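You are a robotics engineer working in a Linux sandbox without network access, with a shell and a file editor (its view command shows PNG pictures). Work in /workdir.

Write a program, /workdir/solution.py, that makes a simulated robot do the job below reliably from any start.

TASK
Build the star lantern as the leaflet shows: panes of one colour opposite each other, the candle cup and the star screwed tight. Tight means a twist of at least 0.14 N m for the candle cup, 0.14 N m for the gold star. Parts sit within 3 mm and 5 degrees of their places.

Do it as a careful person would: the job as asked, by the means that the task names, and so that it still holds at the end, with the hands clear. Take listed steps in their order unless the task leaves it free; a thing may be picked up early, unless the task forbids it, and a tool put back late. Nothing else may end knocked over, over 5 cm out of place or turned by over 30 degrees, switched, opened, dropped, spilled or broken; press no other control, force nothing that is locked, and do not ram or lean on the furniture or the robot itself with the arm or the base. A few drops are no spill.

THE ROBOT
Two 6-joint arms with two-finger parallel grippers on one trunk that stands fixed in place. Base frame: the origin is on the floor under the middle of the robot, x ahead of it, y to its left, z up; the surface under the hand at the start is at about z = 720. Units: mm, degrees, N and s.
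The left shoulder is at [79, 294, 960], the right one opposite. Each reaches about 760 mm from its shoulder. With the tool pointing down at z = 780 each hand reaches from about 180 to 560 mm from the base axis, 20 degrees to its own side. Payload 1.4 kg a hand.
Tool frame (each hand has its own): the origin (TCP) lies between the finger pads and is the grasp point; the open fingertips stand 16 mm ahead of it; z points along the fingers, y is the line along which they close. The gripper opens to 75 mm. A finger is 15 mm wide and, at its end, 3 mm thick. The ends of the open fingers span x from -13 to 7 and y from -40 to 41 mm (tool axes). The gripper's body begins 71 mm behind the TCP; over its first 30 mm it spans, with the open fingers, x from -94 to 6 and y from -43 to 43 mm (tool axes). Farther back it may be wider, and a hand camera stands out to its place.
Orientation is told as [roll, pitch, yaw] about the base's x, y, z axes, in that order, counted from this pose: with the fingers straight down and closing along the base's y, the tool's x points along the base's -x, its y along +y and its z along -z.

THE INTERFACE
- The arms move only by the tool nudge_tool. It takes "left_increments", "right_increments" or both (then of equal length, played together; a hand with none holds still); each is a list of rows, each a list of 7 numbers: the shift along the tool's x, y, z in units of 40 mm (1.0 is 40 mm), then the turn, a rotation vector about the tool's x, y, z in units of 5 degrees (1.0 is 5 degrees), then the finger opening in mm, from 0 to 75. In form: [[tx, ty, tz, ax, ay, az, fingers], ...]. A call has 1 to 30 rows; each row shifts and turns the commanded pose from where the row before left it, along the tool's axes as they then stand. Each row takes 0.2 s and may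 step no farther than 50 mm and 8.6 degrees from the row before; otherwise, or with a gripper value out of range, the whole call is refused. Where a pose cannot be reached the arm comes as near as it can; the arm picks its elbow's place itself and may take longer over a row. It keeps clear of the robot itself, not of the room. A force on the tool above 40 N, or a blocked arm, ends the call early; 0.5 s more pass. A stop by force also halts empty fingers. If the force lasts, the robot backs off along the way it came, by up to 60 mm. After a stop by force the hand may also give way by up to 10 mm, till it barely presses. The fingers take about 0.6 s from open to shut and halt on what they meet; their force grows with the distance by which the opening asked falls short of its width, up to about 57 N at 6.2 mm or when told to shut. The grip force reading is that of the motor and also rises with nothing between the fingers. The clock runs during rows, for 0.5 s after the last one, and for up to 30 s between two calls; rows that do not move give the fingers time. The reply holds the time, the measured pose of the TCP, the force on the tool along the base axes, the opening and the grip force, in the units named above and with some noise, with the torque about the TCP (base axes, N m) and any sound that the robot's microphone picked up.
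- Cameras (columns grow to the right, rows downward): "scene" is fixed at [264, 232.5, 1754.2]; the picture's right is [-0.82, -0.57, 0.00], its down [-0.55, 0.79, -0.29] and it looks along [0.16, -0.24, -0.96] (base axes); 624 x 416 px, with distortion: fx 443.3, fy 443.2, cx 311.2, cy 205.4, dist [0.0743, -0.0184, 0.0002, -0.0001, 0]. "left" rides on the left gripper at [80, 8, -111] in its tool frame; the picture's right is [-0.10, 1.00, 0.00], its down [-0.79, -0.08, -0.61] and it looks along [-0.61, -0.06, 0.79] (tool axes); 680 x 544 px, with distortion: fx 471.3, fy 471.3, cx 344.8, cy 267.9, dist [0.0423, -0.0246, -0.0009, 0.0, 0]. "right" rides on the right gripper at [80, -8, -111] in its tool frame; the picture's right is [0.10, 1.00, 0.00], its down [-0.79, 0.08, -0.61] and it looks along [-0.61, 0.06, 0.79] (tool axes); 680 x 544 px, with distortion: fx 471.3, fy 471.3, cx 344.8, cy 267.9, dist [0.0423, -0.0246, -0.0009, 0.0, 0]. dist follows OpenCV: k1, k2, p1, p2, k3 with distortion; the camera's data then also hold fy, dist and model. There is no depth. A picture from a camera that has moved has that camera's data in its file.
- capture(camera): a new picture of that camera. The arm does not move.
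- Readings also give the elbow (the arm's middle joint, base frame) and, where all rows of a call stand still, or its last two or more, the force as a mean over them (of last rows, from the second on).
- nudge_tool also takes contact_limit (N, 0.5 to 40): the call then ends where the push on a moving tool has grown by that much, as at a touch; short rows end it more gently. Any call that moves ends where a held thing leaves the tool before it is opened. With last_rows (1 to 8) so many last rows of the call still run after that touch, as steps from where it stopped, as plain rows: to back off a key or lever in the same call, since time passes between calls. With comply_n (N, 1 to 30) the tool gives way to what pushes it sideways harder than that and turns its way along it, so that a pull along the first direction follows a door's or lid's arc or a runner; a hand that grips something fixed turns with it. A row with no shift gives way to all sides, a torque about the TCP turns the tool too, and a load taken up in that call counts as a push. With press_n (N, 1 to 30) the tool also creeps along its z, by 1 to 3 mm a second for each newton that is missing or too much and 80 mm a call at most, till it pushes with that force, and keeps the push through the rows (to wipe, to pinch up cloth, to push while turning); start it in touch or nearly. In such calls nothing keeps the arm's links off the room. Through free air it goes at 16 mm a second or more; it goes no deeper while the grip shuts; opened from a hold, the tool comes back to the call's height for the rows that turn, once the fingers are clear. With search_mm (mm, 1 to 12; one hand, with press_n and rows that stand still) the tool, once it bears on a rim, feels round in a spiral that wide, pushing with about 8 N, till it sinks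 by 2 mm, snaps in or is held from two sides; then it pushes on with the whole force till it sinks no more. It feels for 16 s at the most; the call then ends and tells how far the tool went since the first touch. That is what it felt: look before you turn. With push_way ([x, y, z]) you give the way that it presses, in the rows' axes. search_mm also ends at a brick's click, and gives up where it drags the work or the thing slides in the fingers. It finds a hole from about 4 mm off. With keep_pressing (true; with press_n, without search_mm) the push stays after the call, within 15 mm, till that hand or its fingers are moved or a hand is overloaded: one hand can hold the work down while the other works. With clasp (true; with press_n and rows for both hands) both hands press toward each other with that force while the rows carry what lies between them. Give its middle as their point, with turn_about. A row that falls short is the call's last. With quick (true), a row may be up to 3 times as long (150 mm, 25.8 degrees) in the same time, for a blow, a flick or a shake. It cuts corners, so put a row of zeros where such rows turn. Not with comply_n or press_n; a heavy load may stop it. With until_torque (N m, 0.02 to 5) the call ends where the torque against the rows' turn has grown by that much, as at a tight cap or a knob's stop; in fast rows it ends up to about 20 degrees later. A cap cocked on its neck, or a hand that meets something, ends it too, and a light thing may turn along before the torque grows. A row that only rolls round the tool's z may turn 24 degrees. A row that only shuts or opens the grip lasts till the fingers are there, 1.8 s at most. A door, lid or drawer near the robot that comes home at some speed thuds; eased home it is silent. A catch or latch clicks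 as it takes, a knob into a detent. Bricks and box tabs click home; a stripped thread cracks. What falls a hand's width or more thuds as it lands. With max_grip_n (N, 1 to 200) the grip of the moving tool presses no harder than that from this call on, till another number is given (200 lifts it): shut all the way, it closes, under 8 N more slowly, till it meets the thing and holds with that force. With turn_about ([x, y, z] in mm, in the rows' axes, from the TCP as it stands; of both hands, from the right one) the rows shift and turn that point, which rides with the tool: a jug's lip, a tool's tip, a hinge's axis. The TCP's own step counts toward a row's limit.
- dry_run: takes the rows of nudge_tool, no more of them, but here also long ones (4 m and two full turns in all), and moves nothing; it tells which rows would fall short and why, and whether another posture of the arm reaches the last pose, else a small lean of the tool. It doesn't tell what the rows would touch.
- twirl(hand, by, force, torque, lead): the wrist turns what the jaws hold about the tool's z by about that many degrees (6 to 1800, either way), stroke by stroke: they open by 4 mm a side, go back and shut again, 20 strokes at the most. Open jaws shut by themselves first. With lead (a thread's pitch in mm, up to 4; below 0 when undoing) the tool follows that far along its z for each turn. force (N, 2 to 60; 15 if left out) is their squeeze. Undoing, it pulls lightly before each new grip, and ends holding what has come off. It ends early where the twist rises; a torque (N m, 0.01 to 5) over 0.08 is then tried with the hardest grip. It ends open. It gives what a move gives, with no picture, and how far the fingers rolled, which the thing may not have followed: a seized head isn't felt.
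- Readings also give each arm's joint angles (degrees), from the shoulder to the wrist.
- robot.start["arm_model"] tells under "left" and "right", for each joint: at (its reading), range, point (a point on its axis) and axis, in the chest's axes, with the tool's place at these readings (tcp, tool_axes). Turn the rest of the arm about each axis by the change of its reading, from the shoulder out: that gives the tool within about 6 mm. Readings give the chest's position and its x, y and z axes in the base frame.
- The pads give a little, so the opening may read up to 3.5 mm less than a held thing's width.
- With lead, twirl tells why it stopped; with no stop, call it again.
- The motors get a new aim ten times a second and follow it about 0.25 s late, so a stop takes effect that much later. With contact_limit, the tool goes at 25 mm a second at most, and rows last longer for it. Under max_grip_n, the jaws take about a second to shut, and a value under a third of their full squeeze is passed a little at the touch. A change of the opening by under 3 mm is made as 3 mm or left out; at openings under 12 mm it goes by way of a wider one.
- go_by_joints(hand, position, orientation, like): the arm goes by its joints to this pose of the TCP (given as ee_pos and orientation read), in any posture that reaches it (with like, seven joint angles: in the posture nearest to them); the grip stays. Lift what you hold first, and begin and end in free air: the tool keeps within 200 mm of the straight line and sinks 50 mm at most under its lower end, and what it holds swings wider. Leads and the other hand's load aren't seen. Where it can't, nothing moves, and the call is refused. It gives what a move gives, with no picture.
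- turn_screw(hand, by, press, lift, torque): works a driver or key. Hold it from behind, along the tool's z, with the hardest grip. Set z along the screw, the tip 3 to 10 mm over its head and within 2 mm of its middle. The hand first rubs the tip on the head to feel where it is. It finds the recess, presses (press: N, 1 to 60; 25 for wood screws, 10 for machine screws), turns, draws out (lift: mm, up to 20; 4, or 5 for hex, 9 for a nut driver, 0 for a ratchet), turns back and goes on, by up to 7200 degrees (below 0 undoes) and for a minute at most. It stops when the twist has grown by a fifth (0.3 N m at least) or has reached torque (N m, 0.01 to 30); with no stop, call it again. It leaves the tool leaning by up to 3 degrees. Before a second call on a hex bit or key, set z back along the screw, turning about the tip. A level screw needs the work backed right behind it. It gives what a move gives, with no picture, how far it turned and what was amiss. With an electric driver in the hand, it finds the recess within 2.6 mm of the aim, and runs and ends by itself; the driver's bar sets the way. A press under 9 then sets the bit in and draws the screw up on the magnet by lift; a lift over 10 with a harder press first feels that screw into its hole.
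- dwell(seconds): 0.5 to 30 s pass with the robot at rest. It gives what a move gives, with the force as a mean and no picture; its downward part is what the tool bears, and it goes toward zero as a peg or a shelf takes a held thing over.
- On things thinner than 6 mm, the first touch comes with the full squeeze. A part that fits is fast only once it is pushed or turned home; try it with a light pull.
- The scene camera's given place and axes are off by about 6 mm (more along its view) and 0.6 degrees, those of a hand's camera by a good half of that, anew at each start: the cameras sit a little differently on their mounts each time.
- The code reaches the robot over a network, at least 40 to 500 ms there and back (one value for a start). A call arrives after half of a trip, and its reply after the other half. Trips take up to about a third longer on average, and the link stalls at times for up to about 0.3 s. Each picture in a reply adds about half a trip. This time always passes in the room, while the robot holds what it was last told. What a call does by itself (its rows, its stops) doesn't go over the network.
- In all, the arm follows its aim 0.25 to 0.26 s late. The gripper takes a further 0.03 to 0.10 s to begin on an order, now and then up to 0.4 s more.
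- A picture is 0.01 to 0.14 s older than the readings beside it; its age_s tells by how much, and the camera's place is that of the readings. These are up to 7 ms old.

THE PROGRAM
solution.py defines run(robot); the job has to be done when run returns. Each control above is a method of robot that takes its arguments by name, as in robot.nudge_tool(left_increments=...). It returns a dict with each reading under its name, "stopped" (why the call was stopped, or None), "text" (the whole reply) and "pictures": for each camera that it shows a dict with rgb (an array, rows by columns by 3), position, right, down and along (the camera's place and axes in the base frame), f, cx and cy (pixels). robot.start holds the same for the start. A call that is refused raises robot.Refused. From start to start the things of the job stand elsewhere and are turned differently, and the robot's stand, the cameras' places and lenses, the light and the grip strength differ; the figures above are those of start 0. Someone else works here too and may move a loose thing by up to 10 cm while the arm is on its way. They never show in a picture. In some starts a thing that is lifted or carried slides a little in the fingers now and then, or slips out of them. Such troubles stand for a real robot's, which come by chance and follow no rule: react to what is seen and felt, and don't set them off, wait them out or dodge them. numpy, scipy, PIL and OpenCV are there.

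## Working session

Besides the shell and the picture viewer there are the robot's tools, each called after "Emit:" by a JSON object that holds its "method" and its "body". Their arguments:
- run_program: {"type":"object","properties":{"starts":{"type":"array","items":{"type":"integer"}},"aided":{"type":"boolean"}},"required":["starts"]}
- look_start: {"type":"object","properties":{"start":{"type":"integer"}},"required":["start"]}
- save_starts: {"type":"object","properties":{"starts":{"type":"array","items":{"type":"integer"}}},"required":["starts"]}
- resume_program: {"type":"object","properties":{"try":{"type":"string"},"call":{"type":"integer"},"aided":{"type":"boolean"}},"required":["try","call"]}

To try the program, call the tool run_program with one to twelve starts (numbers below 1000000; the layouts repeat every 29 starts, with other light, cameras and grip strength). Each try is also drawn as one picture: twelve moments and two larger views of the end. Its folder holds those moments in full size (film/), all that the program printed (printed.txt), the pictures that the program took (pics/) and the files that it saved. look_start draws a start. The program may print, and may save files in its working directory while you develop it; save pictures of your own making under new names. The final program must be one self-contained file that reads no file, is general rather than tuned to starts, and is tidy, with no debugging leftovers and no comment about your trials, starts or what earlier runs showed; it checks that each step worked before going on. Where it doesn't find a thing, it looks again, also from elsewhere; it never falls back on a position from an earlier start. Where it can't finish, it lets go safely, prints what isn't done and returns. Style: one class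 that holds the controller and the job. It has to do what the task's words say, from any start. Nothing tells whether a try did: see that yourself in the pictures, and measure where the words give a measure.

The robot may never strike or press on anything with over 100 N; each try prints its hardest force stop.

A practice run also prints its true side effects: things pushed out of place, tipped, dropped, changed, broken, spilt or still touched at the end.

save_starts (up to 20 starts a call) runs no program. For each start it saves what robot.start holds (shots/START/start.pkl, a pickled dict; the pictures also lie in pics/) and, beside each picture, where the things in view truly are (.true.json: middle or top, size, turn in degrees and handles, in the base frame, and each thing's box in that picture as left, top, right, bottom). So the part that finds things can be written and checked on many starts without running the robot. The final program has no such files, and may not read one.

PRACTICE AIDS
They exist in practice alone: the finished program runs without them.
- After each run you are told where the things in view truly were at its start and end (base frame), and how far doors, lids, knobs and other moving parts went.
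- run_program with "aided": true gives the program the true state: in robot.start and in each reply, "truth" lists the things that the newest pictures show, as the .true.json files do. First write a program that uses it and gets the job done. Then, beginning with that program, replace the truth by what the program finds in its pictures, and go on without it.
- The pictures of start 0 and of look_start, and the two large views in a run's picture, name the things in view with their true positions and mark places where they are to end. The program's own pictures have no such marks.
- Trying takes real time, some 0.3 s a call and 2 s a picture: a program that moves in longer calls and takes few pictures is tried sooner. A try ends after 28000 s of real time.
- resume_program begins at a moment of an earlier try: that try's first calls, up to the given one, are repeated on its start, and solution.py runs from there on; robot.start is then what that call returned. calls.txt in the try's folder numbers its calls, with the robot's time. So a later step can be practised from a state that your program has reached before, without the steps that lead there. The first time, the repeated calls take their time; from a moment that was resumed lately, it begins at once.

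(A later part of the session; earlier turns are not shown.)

```bash
cd /workdir; wc -l src/*; cat src/a_head.py src/a_const.py src/a_parts.py src/b0_init.py
```

```text
   58 src/a_const.py
  138 src/a_head.py
   68 src/a_parts.py
   24 src/b0_init.py
  159 src/b_arm.py
   45 src/b_kin.py
  129 src/b_plan.py
  173 src/c_look.py
  216 src/c_vision.py
 1010 total
"""Builds the star lantern with two soft arms, guided by edge models fitted to camera pictures.

Units are mm, degrees, N and s. Poses are 4x4 matrices. Every part has its origin at the middle of its foot.
"""
import itertools
from types import SimpleNamespace as Record

import cv2
import numpy as np
from numpy.lib.stride_tricks import sliding_window_view
from scipy.sparse.csgraph import dijkstra
from scipy.spatial import ConvexHull
from scipy.spatial.transform import Rotation

cv2.setNumThreads(1)

X, Y, Z = np.eye(3)
DOWN = np.diag([-1.0, 1.0, -1.0])
SQUARE = np.array([(1, 1), (-1, 1), (-1, -1), (1, -1)], float)


def unit(vectors):
    return vectors / np.maximum(np.linalg.norm(vectors, axis=-1, keepdims=True), 1e-9)


def rotation(vector):
    return cv2.Rodrigues(np.radians(np.asarray(vector, float)))[0]


def pose(position=(0, 0, 0), axes=np.eye(3)):
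    matrix = np.eye(4)
    matrix[:3, :3], matrix[:3, 3] = axes, position
    return matrix


def spun(angle, axis=Z):
    return pose(axes=rotation(angle * np.asarray(axis, float)))


def inverse(matrix):
    return np.linalg.inv(matrix)


def placed(matrix, points):
    return np.asarray(points, float) @ matrix[:3, :3].T + matrix[:3, 3]


def difference(new, old):
    """The shift and the turn, in base axes, that take one pose to another."""
    relative = new[:3, :3] @ old[:3, :3].T
    return np.r_[new[:3, 3] - old[:3, 3], np.degrees(cv2.Rodrigues(relative)[0].ravel())]


def moved(matrix, change):
    change = np.r_[change, np.zeros(6 - len(change))]
    return pose(matrix[:3, 3] + change[:3], rotation(change[3:]) @ matrix[:3, :3])


def lifted(matrix, height):
    return pose(height * Z) @ matrix


def held_at(position, yaw, tilt, side=0):
    """A tool pose: fingers down, tipped forward by tilt and then swung round by yaw."""
    return pose(position, rotation(yaw * Z) @ rotation(-tilt * Y) @ rotation(side * X) @ DOWN)


def ramp(values, low, high):
    return np.clip((values - low) / (high - low), 0, 1)


def spread(shift, turn):
    return np.diag(np.r_[np.ones(3) * shift, np.ones(3) * turn] ** 2)


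def rectangle(x0, x1, y0, y1, z):
    return np.array([(x1, y1, z), (x0, y1, z), (x0, y0, z), (x1, y0, z)], float)


def square(half, z, x=0, y=0):
    return rectangle(x - half, x + half, y - half, y + half, z)


def circle(radius, z, count=20):
    angles = np.arange(count) * 2 * np.pi / count
    return np.c_[radius * np.cos(angles), radius * np.sin(angles), np.full(count, z)]


def loop(corners):
    return list(zip(corners, np.roll(corners, -1, axis=0)))


def cage(bottom, top):
    return loop(bottom) + loop(top) + list(zip(bottom, top))


def block(x0, x1, y0, y1, z0, z1):
    return np.r_[rectangle(x0, x1, y0, y1, z0), rectangle(x0, x1, y0, y1, z1)]


def pillar(half, z0, z1, x=0, y=0):
    return np.r_[square(half, z0, x, y), square(half, z1, x, y)]


def drum(radius, z0, z1):
    return np.r_[circle(radius, z0, 10), circle(radius, z1, 10)]


def faces(corners):
    """Fourteen planes (normal, distance), some perhaps repeated, that bound the convex hull of some corners."""
    planes = ConvexHull(corners).equations * [1, 1, 1, -1]
    return np.resize(planes[np.unique(planes.round(2) + 0.0, axis=0, return_index=True)[1]], (14, 4))


def filling(corners):
    """The corners of a convex solid and a coarse grid of points in it."""
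    ticks = [np.linspace(low, high, int((high - low) / 15) + 2) for low, high in zip(corners.min(0), corners.max(0))]
    grid, planes = np.stack(np.meshgrid(*ticks), -1).reshape(-1, 3), faces(corners)
    return np.r_[corners, grid[(grid @ planes[:, :3].T - planes[:, 3]).max(1) < 0.5]]


def shape(edges=(), solids=(), rods=(), **more):
    """Edges and round walls (radius, foot, top) show in pictures; convex solids hide and obstruct."""
    boxes = [block(*np.c_[solid.min(0), solid.max(0)].ravel()) for solid in solids]
    cloud = np.concatenate([filling(solid) for solid in solids]) if 'colour' in more else None
    return Record(edges=np.array(edges, float).reshape(-1, 2, 3), rods=rods, boxes=np.reshape(boxes, (-1, 8, 3)),
                  planes=np.reshape([faces(solid) for solid in solids], (-1, 14, 4)), solids=solids, cloud=cloud, **more)


def solids_of(bodies):
    """The planes and bounding corners of some bodies' solids in the base frame, widened by each body's blur."""
    planes, boxes = [], []
    for body in bodies:
        normals = body.shape.planes[..., :3] @ body.pose[:3, :3].T
        distances = body.shape.planes[..., 3] + normals @ body.pose[:3, 3] + getattr(body, 'blur', 0)
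        planes.append(np.dstack([normals, distances]))
        boxes.append(placed(body.pose, body.shape.boxes))
    return np.concatenate(planes), np.concatenate(boxes)


# The arm: each joint's plane of turning and its offset from the joint before, and the tool on the last one.
HINGES = [(0, 1), (2, 0), (2, 0), (2, 0), (1, 2), (0, 1)]
LINKS = np.array([(0, 0, 0), (20, 0, 0), (0, 0, 264), (245, 0, 60), (0, 0, -74), (0, 0, 0)], float)
FLANGE = pose((-44, 0, -166.35), DOWN)
LOWEST, HIGHEST = np.array([-140, -80, -65, -175, -86, -115]), np.array([140, 112, 82, -5, 86, 115])
FRICTION = np.array([0.45, 1.7, 1.2, 1.0, 0.75, 0.95])
SAG = np.array([0, 0.4, 0, 0, 0, 0])
STIFFNESS = np.radians([80e3, 80e3, 80e3, 12e3, 12e3, 12e3])

# How far the true arm may be from its readings: stand, joint offsets, sag under load, play under load, free play.
ARM_DOUBT = np.array([11, 8, 3, 0.2, 0.2, 0.4, 0.8, 0.8, 1.0, 2.2, 2.2, 2.2, 0, 0.5, 0.5, 0.6, 0.5, 0.2,
                      0, 0, 0, 0.3, 0.4, 0.3, 0.15, 0.1, 0.1, 0.2, 0.3, 0.35])

# A finger's outline as its own camera sees it, with y counted from the finger's inner face.
FINGER_OUTLINE = np.array([(9.3, 24.1, -56.5), (8.6, 15.8, -34.5), (8.1, 7.6, -13.7), (8, 5.1, 0.7), (7.8, 3, 13.5),
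                           (7.8, 0.2, 12.5), (-2.6, 0.2, 12.7), (-13.9, 0.3, 1.1), (-24.5, 0.8, -11.4),
                           (-41.9, 2.1, -30.7)])
# Its cross sections: z, far edge x, thickness.
FINGER_SECTIONS = np.array([(14, -3, 3), (-14, -27, 8), (-35, -48, 16), (-60, -88, 26), (-70, -88, 27)], float)


def finger_shape(sign):
    cuts = [rectangle(far, 8.5, 0, sign * thickness, z) for z, far, thickness in FINGER_SECTIONS]
    return shape(solids=[np.r_[a, b] for a, b in zip(cuts, cuts[1:])])


def finger_balls():
    """Balls (x, y, z, radius) that fill a finger."""
    balls = []
    for z in (12.5, 7, 1, -6, -14, -23, -33, -45, -58):
        far, thickness = (np.interp(-z, -FINGER_SECTIONS[:, 0], FINGER_SECTIONS[:, n]) for n in (1, 2))
        radius = thickness / 2
        count = int((8.5 - far) / (thickness + 4)) + 2
        balls += [(x, radius, z, radius) for x in np.linspace(8.5 - radius, far + radius, count)]
    return np.array(balls)


FINGERS = {sign: finger_shape(sign) for sign in (-1, 1)}
FINGER_BALLS = finger_balls()
PALM = shape(solids=[block(-94, 10, -66, 66, -101, -62)])

# Solids and balls of the links, by the frame that they ride on: shoulder, elbow, wrist pitch, tool.
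LINK_SHAPES = {
    0: shape(solids=[block(-45, 45, -42, 42, -40, 310)]),
    1: shape(solids=[block(-20, 275, -32, 32, 25, 95)]),
    2: shape(solids=[block(-32, 70, -34, 34, -40, 32), block(30, 102, -30, 30, -104, -40)]),
    4: shape(solids=[block(-94, 10, -45, 45, -101, -61), drum(30, -196, -101) + (-44, 0, 0),
                     block(-20, 100, -10, 10, -132, -118), block(72, 106, -24, 24, -140, -104)]),
}
LINK_BALLS = {
    1: np.array([(x, 0, 60, 38) for x in range(0, 241, 40)], float),
    2: np.array([(0, 0, 0, 42), (40, 0, -20, 36), (55, 0, -74, 34), (80, 0, -74, 34)], float),
    4: np.array([(x, y, -83, 20) for x in (-76, -53, -31, -9) for y in (-27, 0, 27)]
                + [(-44, 0, z, 32) for z in (-115, -140, -166)] + [(x, 0, -125, 10) for x in (0, 20, 40, 60)]
                + [(88, y, -121, 22) for y in (-6, 6)], float),
}


def board_shape():
    """The board with its racks, holders and corner brackets. Its origin lies under the middle of the base."""
    racks = [block(-148, -112, 176, 404, 0, 13.7), block(-175, -65, -400.3, -209.3, 0, 19.9)]
    edges = loop(rectangle(-214.8, 124.8, -419.8, 419.8, 0))
    edges += [edge for rack in racks for edge in cage(rack[:4], rack[4:])]
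    edges += [edge for radius in (12.5, 18.1) for edge in loop(circle(radius, 7) + (-159.8, -139.8, 0))]
    solids = racks + [drum(18, 0, 7) + (-160, -140, 0), pillar(2.5, 0, 6, -80, -140), block(-215, 125, -420, 420, -9, 0)]
    for signs in SQUARE:
        corners = np.array([(66, 36), (75.7, 36), (75.7, 75.7), (36, 75.7), (36, 66)]) * signs
        top = np.c_[corners, np.full(5, 7.7)]
        edges += loop(top)[:4] + loop(top * (1, 1, 0))[:4]
        solids += [block(top[2, 0], end[0], top[2, 1], end[1], 0, 8) for end in top[::4]]
    return shape(edges, solids)


def plate_edges(hole):
    holes = [edge for corner in 50 * SQUARE for z in (0.3, 17.7) for edge in loop(square(hole, z, *corner))]
    return cage(square(64.9, 0.3), square(64.9, 17.7)) + holes


def post_shape():
    """A post with tenons at both ends and grooves in its -x and +y faces."""
    edges = cage(square(9.9, 14), square(9.9, 142)) + cage(square(5, 1), square(5, 155))
    for side in (-2.05, 2.05):
        edges += [((-9.9, side, 14), (-9.9, side, 142)), ((side, 9.9, 14), (side, 9.9, 142))]
    return shape(edges, [pillar(9.9, 14, 142), pillar(5, 0.5, 155.5)], colour='post', middle=78)


def star_shape():
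    angles, radii = np.arange(10) * np.pi / 5, np.tile([22, 9.5], 5)
    rim, hubs = np.c_[radii * np.sin(angles), 0 * angles, 33 + radii * np.cos(angles)], [(0, 5, 33), (0, -5, 33)]
    edges = loop(rim) + loop(circle(12.9, 1.2)) + loop(circle(12.9, 14.8))
    edges += [(corner, hub) for corner in rim[::2] for hub in hubs]
    points = [np.r_[rim[[n - 1, n, n + 1]], hubs] for n in range(0, 10, 2)]
    return shape(edges, [drum(13, 0.5, 15.5)] + points, [(12.9, 1.2, 14.8)], colour='brass', middle=22)


def pane_shape(colour):
    corners = block(-44, 44, -1.45, 1.45, 0, 127)
    return shape(cage(corners[:4], corners[4:]), [corners], colour=colour, middle=63.5)


SHAPES = {
    'board': board_shape(),
    'base': shape(plate_edges(5.5) + loop(circle(3, 27, 8)), [pillar(64.9, 0, 17.7), drum(3, 17, 27)], [(3, 18, 27)],
                  colour='wood', middle=9),
    'cup': shape(loop(circle(16, 0.2)) + loop(circle(16, 29.8)) + loop(circle(13, 29.8)), [drum(16, 0, 29.8)],
                 [(16, 0, 30)], colour='brass', middle=15),
    'candle': shape(loop(circle(11, 0)) + loop(circle(11, 68.5)), [drum(11, 0, 68.5), drum(7, 68, 72), drum(1, 72, 80)],
                    [(11, 0, 68.5)], colour='wax', middle=36),
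    'post': post_shape(),
    'red pane': pane_shape('red'),
    'green pane': pane_shape('green'),
    'frame': shape(plate_edges(5.8) + cage(square(35.2, 0.3), square(35.2, 17.7)),
                   [placed(spun(90 * n), block(35.2, 64.9, -64.9, 64.9, 0.3, 17.7)) for n in range(4)],
                   colour='wood', middle=9),
    'roof': shape(cage(square(72.4, 12), square(14.9, 47)) + cage(square(14.9, 47), square(14.9, 69))[4:]
                  + loop(circle(3, 77.5, 8)),
                  [np.r_[square(72.4, 10), square(72.4, 12), square(14.9, 47)], pillar(14.9, 47, 69),
                   pillar(34, 0, 10), drum(3, 69, 77.5)], [(3, 69, 77.5)], colour='tin', middle=30),
    'star': star_shape(),
}

# Room to keep out of, in the board's frame: the table, the leaflet behind the board and what lies beside it.
SURROUNDINGS = shape(solids=[block(-900, 600, -1200, 1200, -200, -9), block(-20, 500, -800, -445, -9, 135),
                             np.r_[rectangle(138, 600, -330, 330, -9), rectangle(215, 600, -330, 330, 300)]])


class LanternBuilder:
    """Drives the robot through the steps of the leaflet."""

    def __init__(self, robot):
        self.robot = robot
        self.random = np.random.default_rng(0)
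        self.arms = [self.arm_of('left', 1), self.arm_of('right', -1)]
        self.things, self.greys = [], {}
        self.board = self.base = self.scene_pose = None
        self.read(robot.start)

    def arm_of(self, name, side):
        points = np.array(self.robot.start['arm_model'][name]['point']) + self.robot.start['chest position']
        return Record(name=name, side=side, foot=np.r_[points[0, :2], points[1, 2]], joints=np.zeros(6), aimed=None,
                      home=np.array([38.0 * side, -12, 14, -28, 0, 0]), opening=75, squeeze=15, held=None, grasp=None,
                      errors=np.zeros(30), doubt=np.diag(ARM_DOUBT ** 2), placed=False, mount=None, mount_score=-1,
                      drag=np.array([FRICTION + SAG, FRICTION - SAG]), kick=np.array([FRICTION + SAG, FRICTION - SAG]) * 1.1)

    def add(self, kind, where=None):
        part = Record(kind=kind, shape=SHAPES[kind], pose=where, guess=where, spread=spread(1, 1), fitted=False)
        self.things.append(part)
        return part
```

```bash
cd /workdir; cat src/b_kin.py src/b_arm.py src/b_plan.py
```

```text
    # ---------------------------------------------------------------- kinematics
    # Joint angles are counted alike for both arms: azimuth, three pitches, wrist yaw and wrist roll.

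    @staticmethod
    def links(arm, joints):
        """The frames at shoulder, elbow, wrist pitch, wrist centre and tool, for any number of postures."""
        angles = np.radians(joints)
        frames, here = [], pose(arm.foot)
        for angle, (a, b), offset in zip(np.moveaxis(angles, -1, 0), HINGES, LINKS):
            step = np.tile(np.eye(4), np.shape(angle) + (1, 1))
            step[..., a, a] = step[..., b, b] = np.cos(angle)
            step[..., b, a], step[..., a, b], step[..., :3, 3] = np.sin(angle), -np.sin(angle), offset
            here = here @ step
            frames.append(here)
        return np.array(frames[1:5] + [here @ FLANGE])

    def forward(self, arm, joints):
        return self.links(arm, joints)[-1]

    @staticmethod
    def backward(arm, tools):
        """The joint angles of tool poses; NaN where they are out of reach."""
        wrist = tools @ inverse(FLANGE)
        x, y, z = np.moveaxis(wrist[..., :3, 3] - arm.foot, -1, 0)
        azimuth = np.arctan2(y, x)
        cos, sin = np.cos(azimuth)[..., None], np.sin(azimuth)[..., None]
        out, side = cos * wrist[..., 0, :3] + sin * wrist[..., 1, :3], cos * wrist[..., 1, :3] - sin * wrist[..., 0, :3]
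        pitch = np.arctan2(out[..., 2], wrist[..., 2, 2])
        out, up = np.hypot(x, y) - LINKS[1][0] - LINKS[4][2] * np.sin(pitch), z - LINKS[4][2] * np.cos(pitch)
        upper, fore = LINKS[2][2], np.linalg.norm(LINKS[3])
        bend = (out ** 2 + up ** 2 - upper ** 2 - fore ** 2) / (2 * upper * fore)
        bend = np.arccos(np.where(np.abs(bend) < 1, bend, np.nan))
        shoulder = np.arctan2(out, up) - np.arctan2(fore * np.sin(bend), upper + fore * np.cos(bend))
        elbow = bend - np.arctan2(LINKS[3][0], LINKS[3][2])
        wrist_pitch = (pitch - shoulder - elbow + 1.5 * np.pi) % (2 * np.pi) - 1.5 * np.pi
        return np.degrees(np.stack([azimuth, shoulder, elbow, wrist_pitch, -np.arcsin(np.clip(side[..., 2], -1, 1)),
                                    np.arctan2(side[..., 0], side[..., 1])], -1))

    def jacobian(self, arm, joints, point):
        """How a point that rides on the tool shifts and turns per degree of each joint."""
        shoulder, elbow, pitch, centre, tool = self.links(arm, joints)
        axes = np.array([Z, shoulder[:3, 1], elbow[:3, 1], pitch[:3, 1], centre[:3, 0], centre[:3, 2]])
        origins = np.array([arm.foot, shoulder[:3, 3], elbow[:3, 3], pitch[:3, 3], centre[:3, 3], centre[:3, 3]])
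        return np.c_[np.radians(np.cross(axes, point - origins)), axes].T

    # ---------------------------------------------------------------- where the arms truly are

    def loads(self, arm, joints):
        """The hand's weight on each joint, scaled to about one."""
        frames = self.links(arm, joints)
        middle = frames[4] @ (-35, 0, -110, 1)
        levers = [np.cross(frames[n, ..., :3, axis], (middle - frames[n, ..., 3])[..., :3])[..., 2] / -scale
                  for n, axis, scale in ((0, 1, 450), (1, 1, 300), (2, 1, 120), (3, 0, 70), (3, 2, 12))]
        return np.stack([0 * levers[0]] + levers, -1)

    def skew(self, arm, joints):
        """By how much the joints truly stand off their readings, as far as the pictures have shown."""
        load = self.loads(arm, joints)
        _, offset, sag, play, free = arm.errors.reshape(5, 6)
        return offset + sag * load + play * np.tanh(5 * load) + free

    @staticmethod
    def stand(arm):
        return moved(pose(arm.foot), arm.errors[:6]) @ pose(-arm.foot)

    def true_links(self, arm, joints=None):
        joints = arm.joints if joints is None else joints
        return self.stand(arm) @ self.links(arm, joints + self.skew(arm, joints))

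    def tool(self, arm, joints=None):
        return self.true_links(arm, joints)[-1]

    def reach(self, arm, tools):
        """The joint readings at which the true tool has these poses; NaN where it cannot."""
        true = self.backward(arm, inverse(self.stand(arm)) @ tools)
        joints = true - self.skew(arm, true - self.skew(arm, true))
        return np.where(((joints > LOWEST) & (joints < HIGHEST)).all(-1, keepdims=True), joints, np.nan)

    def error_map(self, arm, point):
        """How each of the arm's errors shifts and turns a point that rides on the tool."""
        jacobian, load = self.jacobian(arm, arm.joints, point), self.loads(arm, arm.joints)
        stand = np.eye(6)
        stand[:3, 3:] = np.radians(np.cross(np.eye(3), point - arm.foot)).T
        return np.c_[stand, jacobian, jacobian * load, jacobian * np.tanh(5 * load), jacobian]

    def learn(self, arm, view):
        """Takes a hand camera's fitted pose into the estimate of its arm's errors."""
        gain = arm.doubt @ self.error_map(arm, view.guess[:3, 3]).T @ np.linalg.inv(view.spread)
        arm.errors = arm.errors + gain @ difference(view.pose, view.guess)
        kept = np.linalg.inv(np.linalg.inv(view.spread) + np.linalg.inv(9 * view.doubt))
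        arm.doubt = arm.doubt - gain @ (view.spread - kept) @ gain.T
        self.carry_along(arm)

    def carry_along(self, arm):
        if arm.held:
            arm.held.pose = self.tool(arm) @ arm.grasp

    def read(self, reply):
        """Takes over the readings of a reply. The tool's pose refines the coarser joint readings."""
        self.reply = reply
        for arm in self.arms:
            read = np.array(reply[arm.name + '_joint angles'])[[0, 1, 3, 4, 5, 6]]
            joints = (read - (0, 0, 90, 90, 90, 0)) * (-arm.side, 1, 1, 1, arm.side, arm.side)
            axes = Rotation.from_euler('xyz', reply[arm.name + '_orientation'], degrees=True).as_matrix() @ DOWN
            tool, scale = pose(reply[arm.name + '_ee_pos'], axes), np.array([3, 3, 3, 1, 1, 1.0])
            jacobian = self.jacobian(arm, joints, tool[:3, 3]) / scale[:, None]
            miss = difference(tool, self.forward(arm, joints)) / scale
            joints = joints + np.linalg.solve(jacobian.T @ jacobian + np.eye(6), jacobian.T @ miss)
            fade = np.r_[np.ones(24), np.exp(-np.abs(joints - arm.joints) / 8)]
            arm.errors = arm.errors * fade
            arm.doubt = arm.doubt * np.outer(fade, fade) + np.diag((1 - fade ** 2) * ARM_DOUBT ** 2)
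            arm.joints, arm.width = joints, reply[arm.name + '_gripper_width']
            self.carry_along(arm)

    # ---------------------------------------------------------------- moving against joint friction

    @staticmethod
    def resting(arm, joints):
        """The aim that keeps joints in the middle of their friction band."""
        return joints + (arm.drag[1] - arm.drag[0]) / 2

    def anchor(self, arm):
        """Gives the arm an absolute aim where it stands, after a call that has left its aim unknown."""
        for attempt in range(4):
            arm.aimed = np.clip(self.resting(arm, arm.joints) - (0, 2 * attempt, 0, 0, 0, 0), LOWEST, HIGHEST)
            tool = self.forward(arm, arm.aimed)
            angles = Rotation.from_matrix(tool[:3, :3] @ DOWN).as_euler('xyz', degrees=True)
            try:
                return self.read(self.robot.go_by_joints(hand=arm.name, position=tool[:3, 3].tolist(),
                                                         orientation=angles.tolist()))
            except self.robot.Refused:
                continue
        raise RuntimeError(f'the {arm.name} arm does not take a new aim')

    def play(self, arm, aims):
        """Sends joint aims, one a row. Tells whether they all ran."""
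        rows = []
        for aim in aims:
            for count in range(1, 9):
                tools = self.forward(arm, np.linspace(arm.aimed, aim, count + 1))
                steps = np.array([difference(step, np.eye(4)) for step in inverse(tools[:-1]) @ tools[1:]])
                if (np.linalg.norm(steps.reshape(-1, 2, 3), axis=2) < (49, 8.4)).all():
                    break
            rows += [[*(step[:3] / 40).tolist(), *(step[3:] / 5).tolist(), float(arm.opening)] for step in steps]
            arm.aimed = aim
        for chunk in np.array_split(rows, -(-len(rows) // 30)):
            self.read(self.robot.nudge_tool(**{arm.name + '_increments': chunk.tolist()}, max_grip_n=arm.squeeze))
            if self.reply['stopped']:
                self.anchor(arm)
                return False
        return True

    def follow(self, arm, path, speed=1.0, learn=True):
        """Runs along a joint path, with each joint's aim ahead of it by its friction."""
        path = np.array(path)
        tools, turns = self.forward(arm, path), np.diff(path, axis=0)
        lengths = np.maximum(np.linalg.norm(np.diff(tools[:, :3, 3], axis=0), axis=1) / 28, np.abs(turns).max(1) / 5)
        marks = np.r_[0, np.cumsum(lengths + 1e-6)]
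        share = np.linspace(0, 1, int(1.4 * marks[-1] / speed) + 3)
        share = marks[-1] * share ** 2 * (3 - 2 * share)
        postures = np.array([np.interp(share, marks, column) for column in path.T]).T
        ways, steps = np.zeros(6), np.diff(postures, axis=0)
        aims = []
        for posture, step in zip(postures[1:], steps):
            ways = np.where(np.abs(step) > 0.15 / len(steps), np.sign(step), ways)
            aims.append(self.resting(arm, posture) + ways * arm.drag.mean(0))
        done = self.play(arm, aims + [aims[-1], self.resting(arm, path[-1])])
        if done and learn:
            short = (path[-1] - arm.joints) * ways
            for joint in np.nonzero(np.abs(steps[-3:].sum(0)) > 0.4)[0]:
                arm.drag[int(ways[joint] > 0), joint] += np.clip(0.3 * short[joint], -0.1, 0.1)
            arm.drag = np.clip(arm.drag, 0.3 * FRICTION, 2 * FRICTION)
        return done

    def trim(self, arm, goal, point, weights, tries=10):
        """Taps single joints with short pulses until the weighted miss of a point on the tool is below one."""
        choices = np.array(list(itertools.product((0, 1), repeat=6)), float)[1:]
        jacobian = weights @ self.jacobian(arm, goal, point)
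        effect = (jacobian ** 2).sum(0)
        for _ in range(tries):
            miss = jacobian @ (goal - arm.joints)
            if miss @ miss < 1:
                return True
            used = jacobian * choices[:, None]
            normal = used.transpose(0, 2, 1) @ used + np.diag(0.1 * effect + 1e-3)
            steps = np.linalg.solve(normal, (miss @ used)[..., None])[..., 0]
            scatter = choices * FRICTION * 0.1 + 0.3 * np.abs(steps)
            step = steps[(((miss - steps @ jacobian.T) ** 2).sum(1) + scatter ** 2 @ effect).argmin()]
            ways, before = np.sign(step), arm.joints
            side = (ways > 0).astype(int), np.arange(6)
            pulse = np.where(ways == 0, self.resting(arm, before), before + ways * arm.kick[side] + step)
            if not self.play(arm, [pulse, pulse, self.resting(arm, before + step)]):
                return False
            gone = (arm.joints - before) * ways
            change = 0.5 * (np.abs(step) - gone) + 0.07 * FRICTION * (gone < 0.04)
            arm.kick[side] += np.abs(ways) * np.clip(change, -0.25 * FRICTION, 0.25 * FRICTION)
            arm.kick = np.clip(arm.kick, 0.4 * FRICTION, 2.5 * FRICTION)
        return np.linalg.norm(jacobian @ (goal - arm.joints)) < 1

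    def fingers(self, arm, opening, squeeze=None):
        """Sets the opening, or shuts the fingers with a given force."""
        arm.opening, arm.squeeze = min(opening, 75), squeeze or arm.squeeze
        self.play(arm, [arm.aimed] * (3 if opening == 0 else 1))

    # ---------------------------------------------------------------- keeping clear

    def arm_bodies(self, arm, blur, joints=None, opening=None):
        frames = self.true_links(arm, joints)
        half = (arm.width if opening is None else opening) / 2
        return ([Record(shape=form, pose=frames[n], blur=blur) for n, form in LINK_SHAPES.items()]
                + [Record(shape=form, pose=frames[4] @ pose(sign * half * Y), blur=blur / 2)
                   for sign, form in FINGERS.items()])

    def other(self, arm):
        return self.arms[arm is self.arms[0]]

    def obstacles(self, arm, ignore=(), partner=True):
        """The solids that an arm has to avoid."""
        skipped = [id(body) for body in (arm.held, *ignore)]
        bodies = [body for body in self.things if id(body) not in skipped and body.pose is not None]
        if self.board:
            bodies.append(Record(shape=SURROUNDINGS, pose=self.board.pose))
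        return bodies + (self.arm_bodies(self.other(arm), 12) if partner else [])

    @staticmethod
    def room(points, radii, bodies):
        """For each row of balls, the least distance to the bodies' solids, up to 30."""
        planes, boxes = solids_of(bodies)
        grown = np.concatenate([np.full(len(body.shape.boxes), getattr(body, 'blur', 0)) for body in bodies])[:, None]
        low, high = (boxes.min(1) - grown).astype(np.float32), (boxes.max(1) + grown).astype(np.float32)
        near = (low < points.max((0, 1)) + 70).all(1) & (high > points.min((0, 1)) - 70).all(1)
        planes, low, high, rough = planes[near], low[near], high[near], points.astype(np.float32)
        apart = sum(np.maximum(np.maximum(low[:, n] - rough[..., n, None], rough[..., n, None] - high[:, n]), 0) ** 2
                    for n in range(3))
        row, ball, solid = np.nonzero(apart < ((radii + 30) ** 2)[:, None])
        beyond = (np.einsum('nkd,nd->nk', planes[solid, :, :3], points[row, ball]) - planes[solid, :, 3]).max(1, initial=-99)
        boxed = np.sqrt(apart[row, ball, solid])
        least = np.full(len(points), 30.0)
        np.minimum.at(least, row, np.where(boxed > 0, np.maximum(beyond, boxed), beyond) - radii[ball])
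        return least

    def clearance(self, arm, postures, bodies, opening=None, load=None):
        """How far the arm, with its load (points in the tool's frame), stays from the bodies in each posture."""
        finger = FINGER_BALLS + (0, (arm.width if opening is None else opening) / 2, 0, 0)
        groups = [*LINK_BALLS.items(), (4, finger), (4, finger * (1, -1, 1, 1))]
        if load is not None:
            groups.append((4, np.c_[load, np.zeros(len(load))]))
        radii, least = np.concatenate([balls[:, 3] for _, balls in groups]), []
        for chunk in np.array_split(postures, len(postures) // 40 + 1):
            frames = self.true_links(arm, chunk)
            points = np.concatenate([balls[:, :3] @ frames[n, :, :3, :3].transpose(0, 2, 1) + frames[n, :, None, :3, 3]
                                     for n, balls in groups], 1)
            trunk = (np.hypot(points[..., 0], np.maximum(np.abs(points[..., 1]) - 330, 0)) - radii - 150
                     + np.maximum(points[..., 2] - radii - 1020, 0))
            least.append(np.minimum(self.room(points, radii, bodies), trunk.min(1)))
        return np.concatenate(least)

    def route(self, arm, goal, margin=16):
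        """A joint path to a posture that keeps clear of everything, or None."""
        bodies = self.obstacles(arm)
        load = placed(arm.grasp, arm.held.shape.cloud) if arm.held else None
        ends = np.array([arm.joints, goal])
        at_ends, weights = self.clearance(arm, ends, bodies, load=load), np.array([9, 9, 7, 4, 3, 2])

        def free(postures):
            away = np.linalg.norm((postures[:, None] - ends) * weights, axis=2)
            needed = np.minimum(margin, (at_ends - 1.5 + 0.15 * away).min(1))
            fine = self.clearance(arm, postures, bodies, load=load) >= needed
            if arm.held:
                fine &= self.over_table(self.tool(arm, postures)[:, :3, 3]) | (away.min(1) < 80)
            return fine

        nodes, known = ends, {}
        for scatter in (0, 0.15, 0.5, 1, 1.5, 2):
            if scatter:
                share = np.clip(self.random.uniform(-0.5, 1.5, (30, 1)), 0, 1)
                raised = self.random.uniform(2, 30, (30, 1)) * (0, -1, 0.25, 0.6, 0, 0)
                extra = ends[0] + share * (ends[1] - ends[0]) + raised
                extra = np.clip(extra + scatter * self.random.normal(0, (8, 6, 10, 12, 12, 12), (30, 6)), LOWEST, HIGHEST)
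                nodes = np.r_[nodes, extra[free(extra)]]
            costs = np.linalg.norm((nodes[:, None] - nodes) * weights, axis=2) + 40
            for _ in range(25):
                for pair, fine in known.items():
                    costs[pair] = costs[pair[::-1]] = costs[pair] * fine
                before, chain = dijkstra(costs, indices=1, return_predecessors=True)[1], [0]
                while before[chain[-1]] >= 0:
                    chain.append(before[chain[-1]])
                if len(chain) == 1:
                    break
                for a, b in zip(chain, chain[1:]):
                    if (a, b) not in known:
                        known[a, b] = free(np.linspace(nodes[a], nodes[b], int(costs[a, b] / 18) + 1)).all()
                    if not known[a, b]:
                        break
                else:
                    return nodes[chain]
        return None

    def over_table(self, points):
        local = placed(inverse(self.board.pose), points)
        return (local[..., 0] > -262) & (np.abs(local[..., 1]) < 470)

    def travel(self, arm, goal, speed=1.0):
        """Takes the arm to a posture through free air. If the other arm is in the way, that one gives way."""
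        for _ in range(3):
            path = self.route(arm, goal)
            if path is None and not self.other(arm).held and np.abs(self.other(arm).joints - self.other(arm).home).max() > 3:
                self.travel(self.other(arm), self.other(arm).home)
                path = self.route(arm, goal)
            path = self.route(arm, goal, margin=7) if path is None else path
            if path is None:
                raise RuntimeError(f'no free way for the {arm.name} arm')
            dense = np.concatenate([np.linspace(a, b, 8) for a, b in zip(path, path[1:])])
            done = self.follow(arm, dense, speed)
            self.check_hold(arm)
            if done and (np.abs(arm.joints - goal) < 1 + 2 * FRICTION).all():
                return
            self.anchor(arm)
        raise RuntimeError(f'the {arm.name} arm does not get to its goal')

    def straight(self, arm, start, end, count=8):
        """The postures along a straight move of the tool; NaN where it leaves the reach."""
        change = difference(end, start)
        return self.reach(arm, np.array([moved(start, share * change) for share in np.linspace(0, 1, count)]))

    def slide(self, arm, goal, speed=0.4, learn=False):
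        """Moves the tool straight to a pose, as far as it can reach."""
        path = self.straight(arm, self.tool(arm), goal, 12)
        path = [arm.joints, *path[1:][np.isfinite(path[1:]).all(1)]]
        done = len(path) > 1 and self.follow(arm, path, speed, learn)
        self.check_hold(arm)
        return done
```

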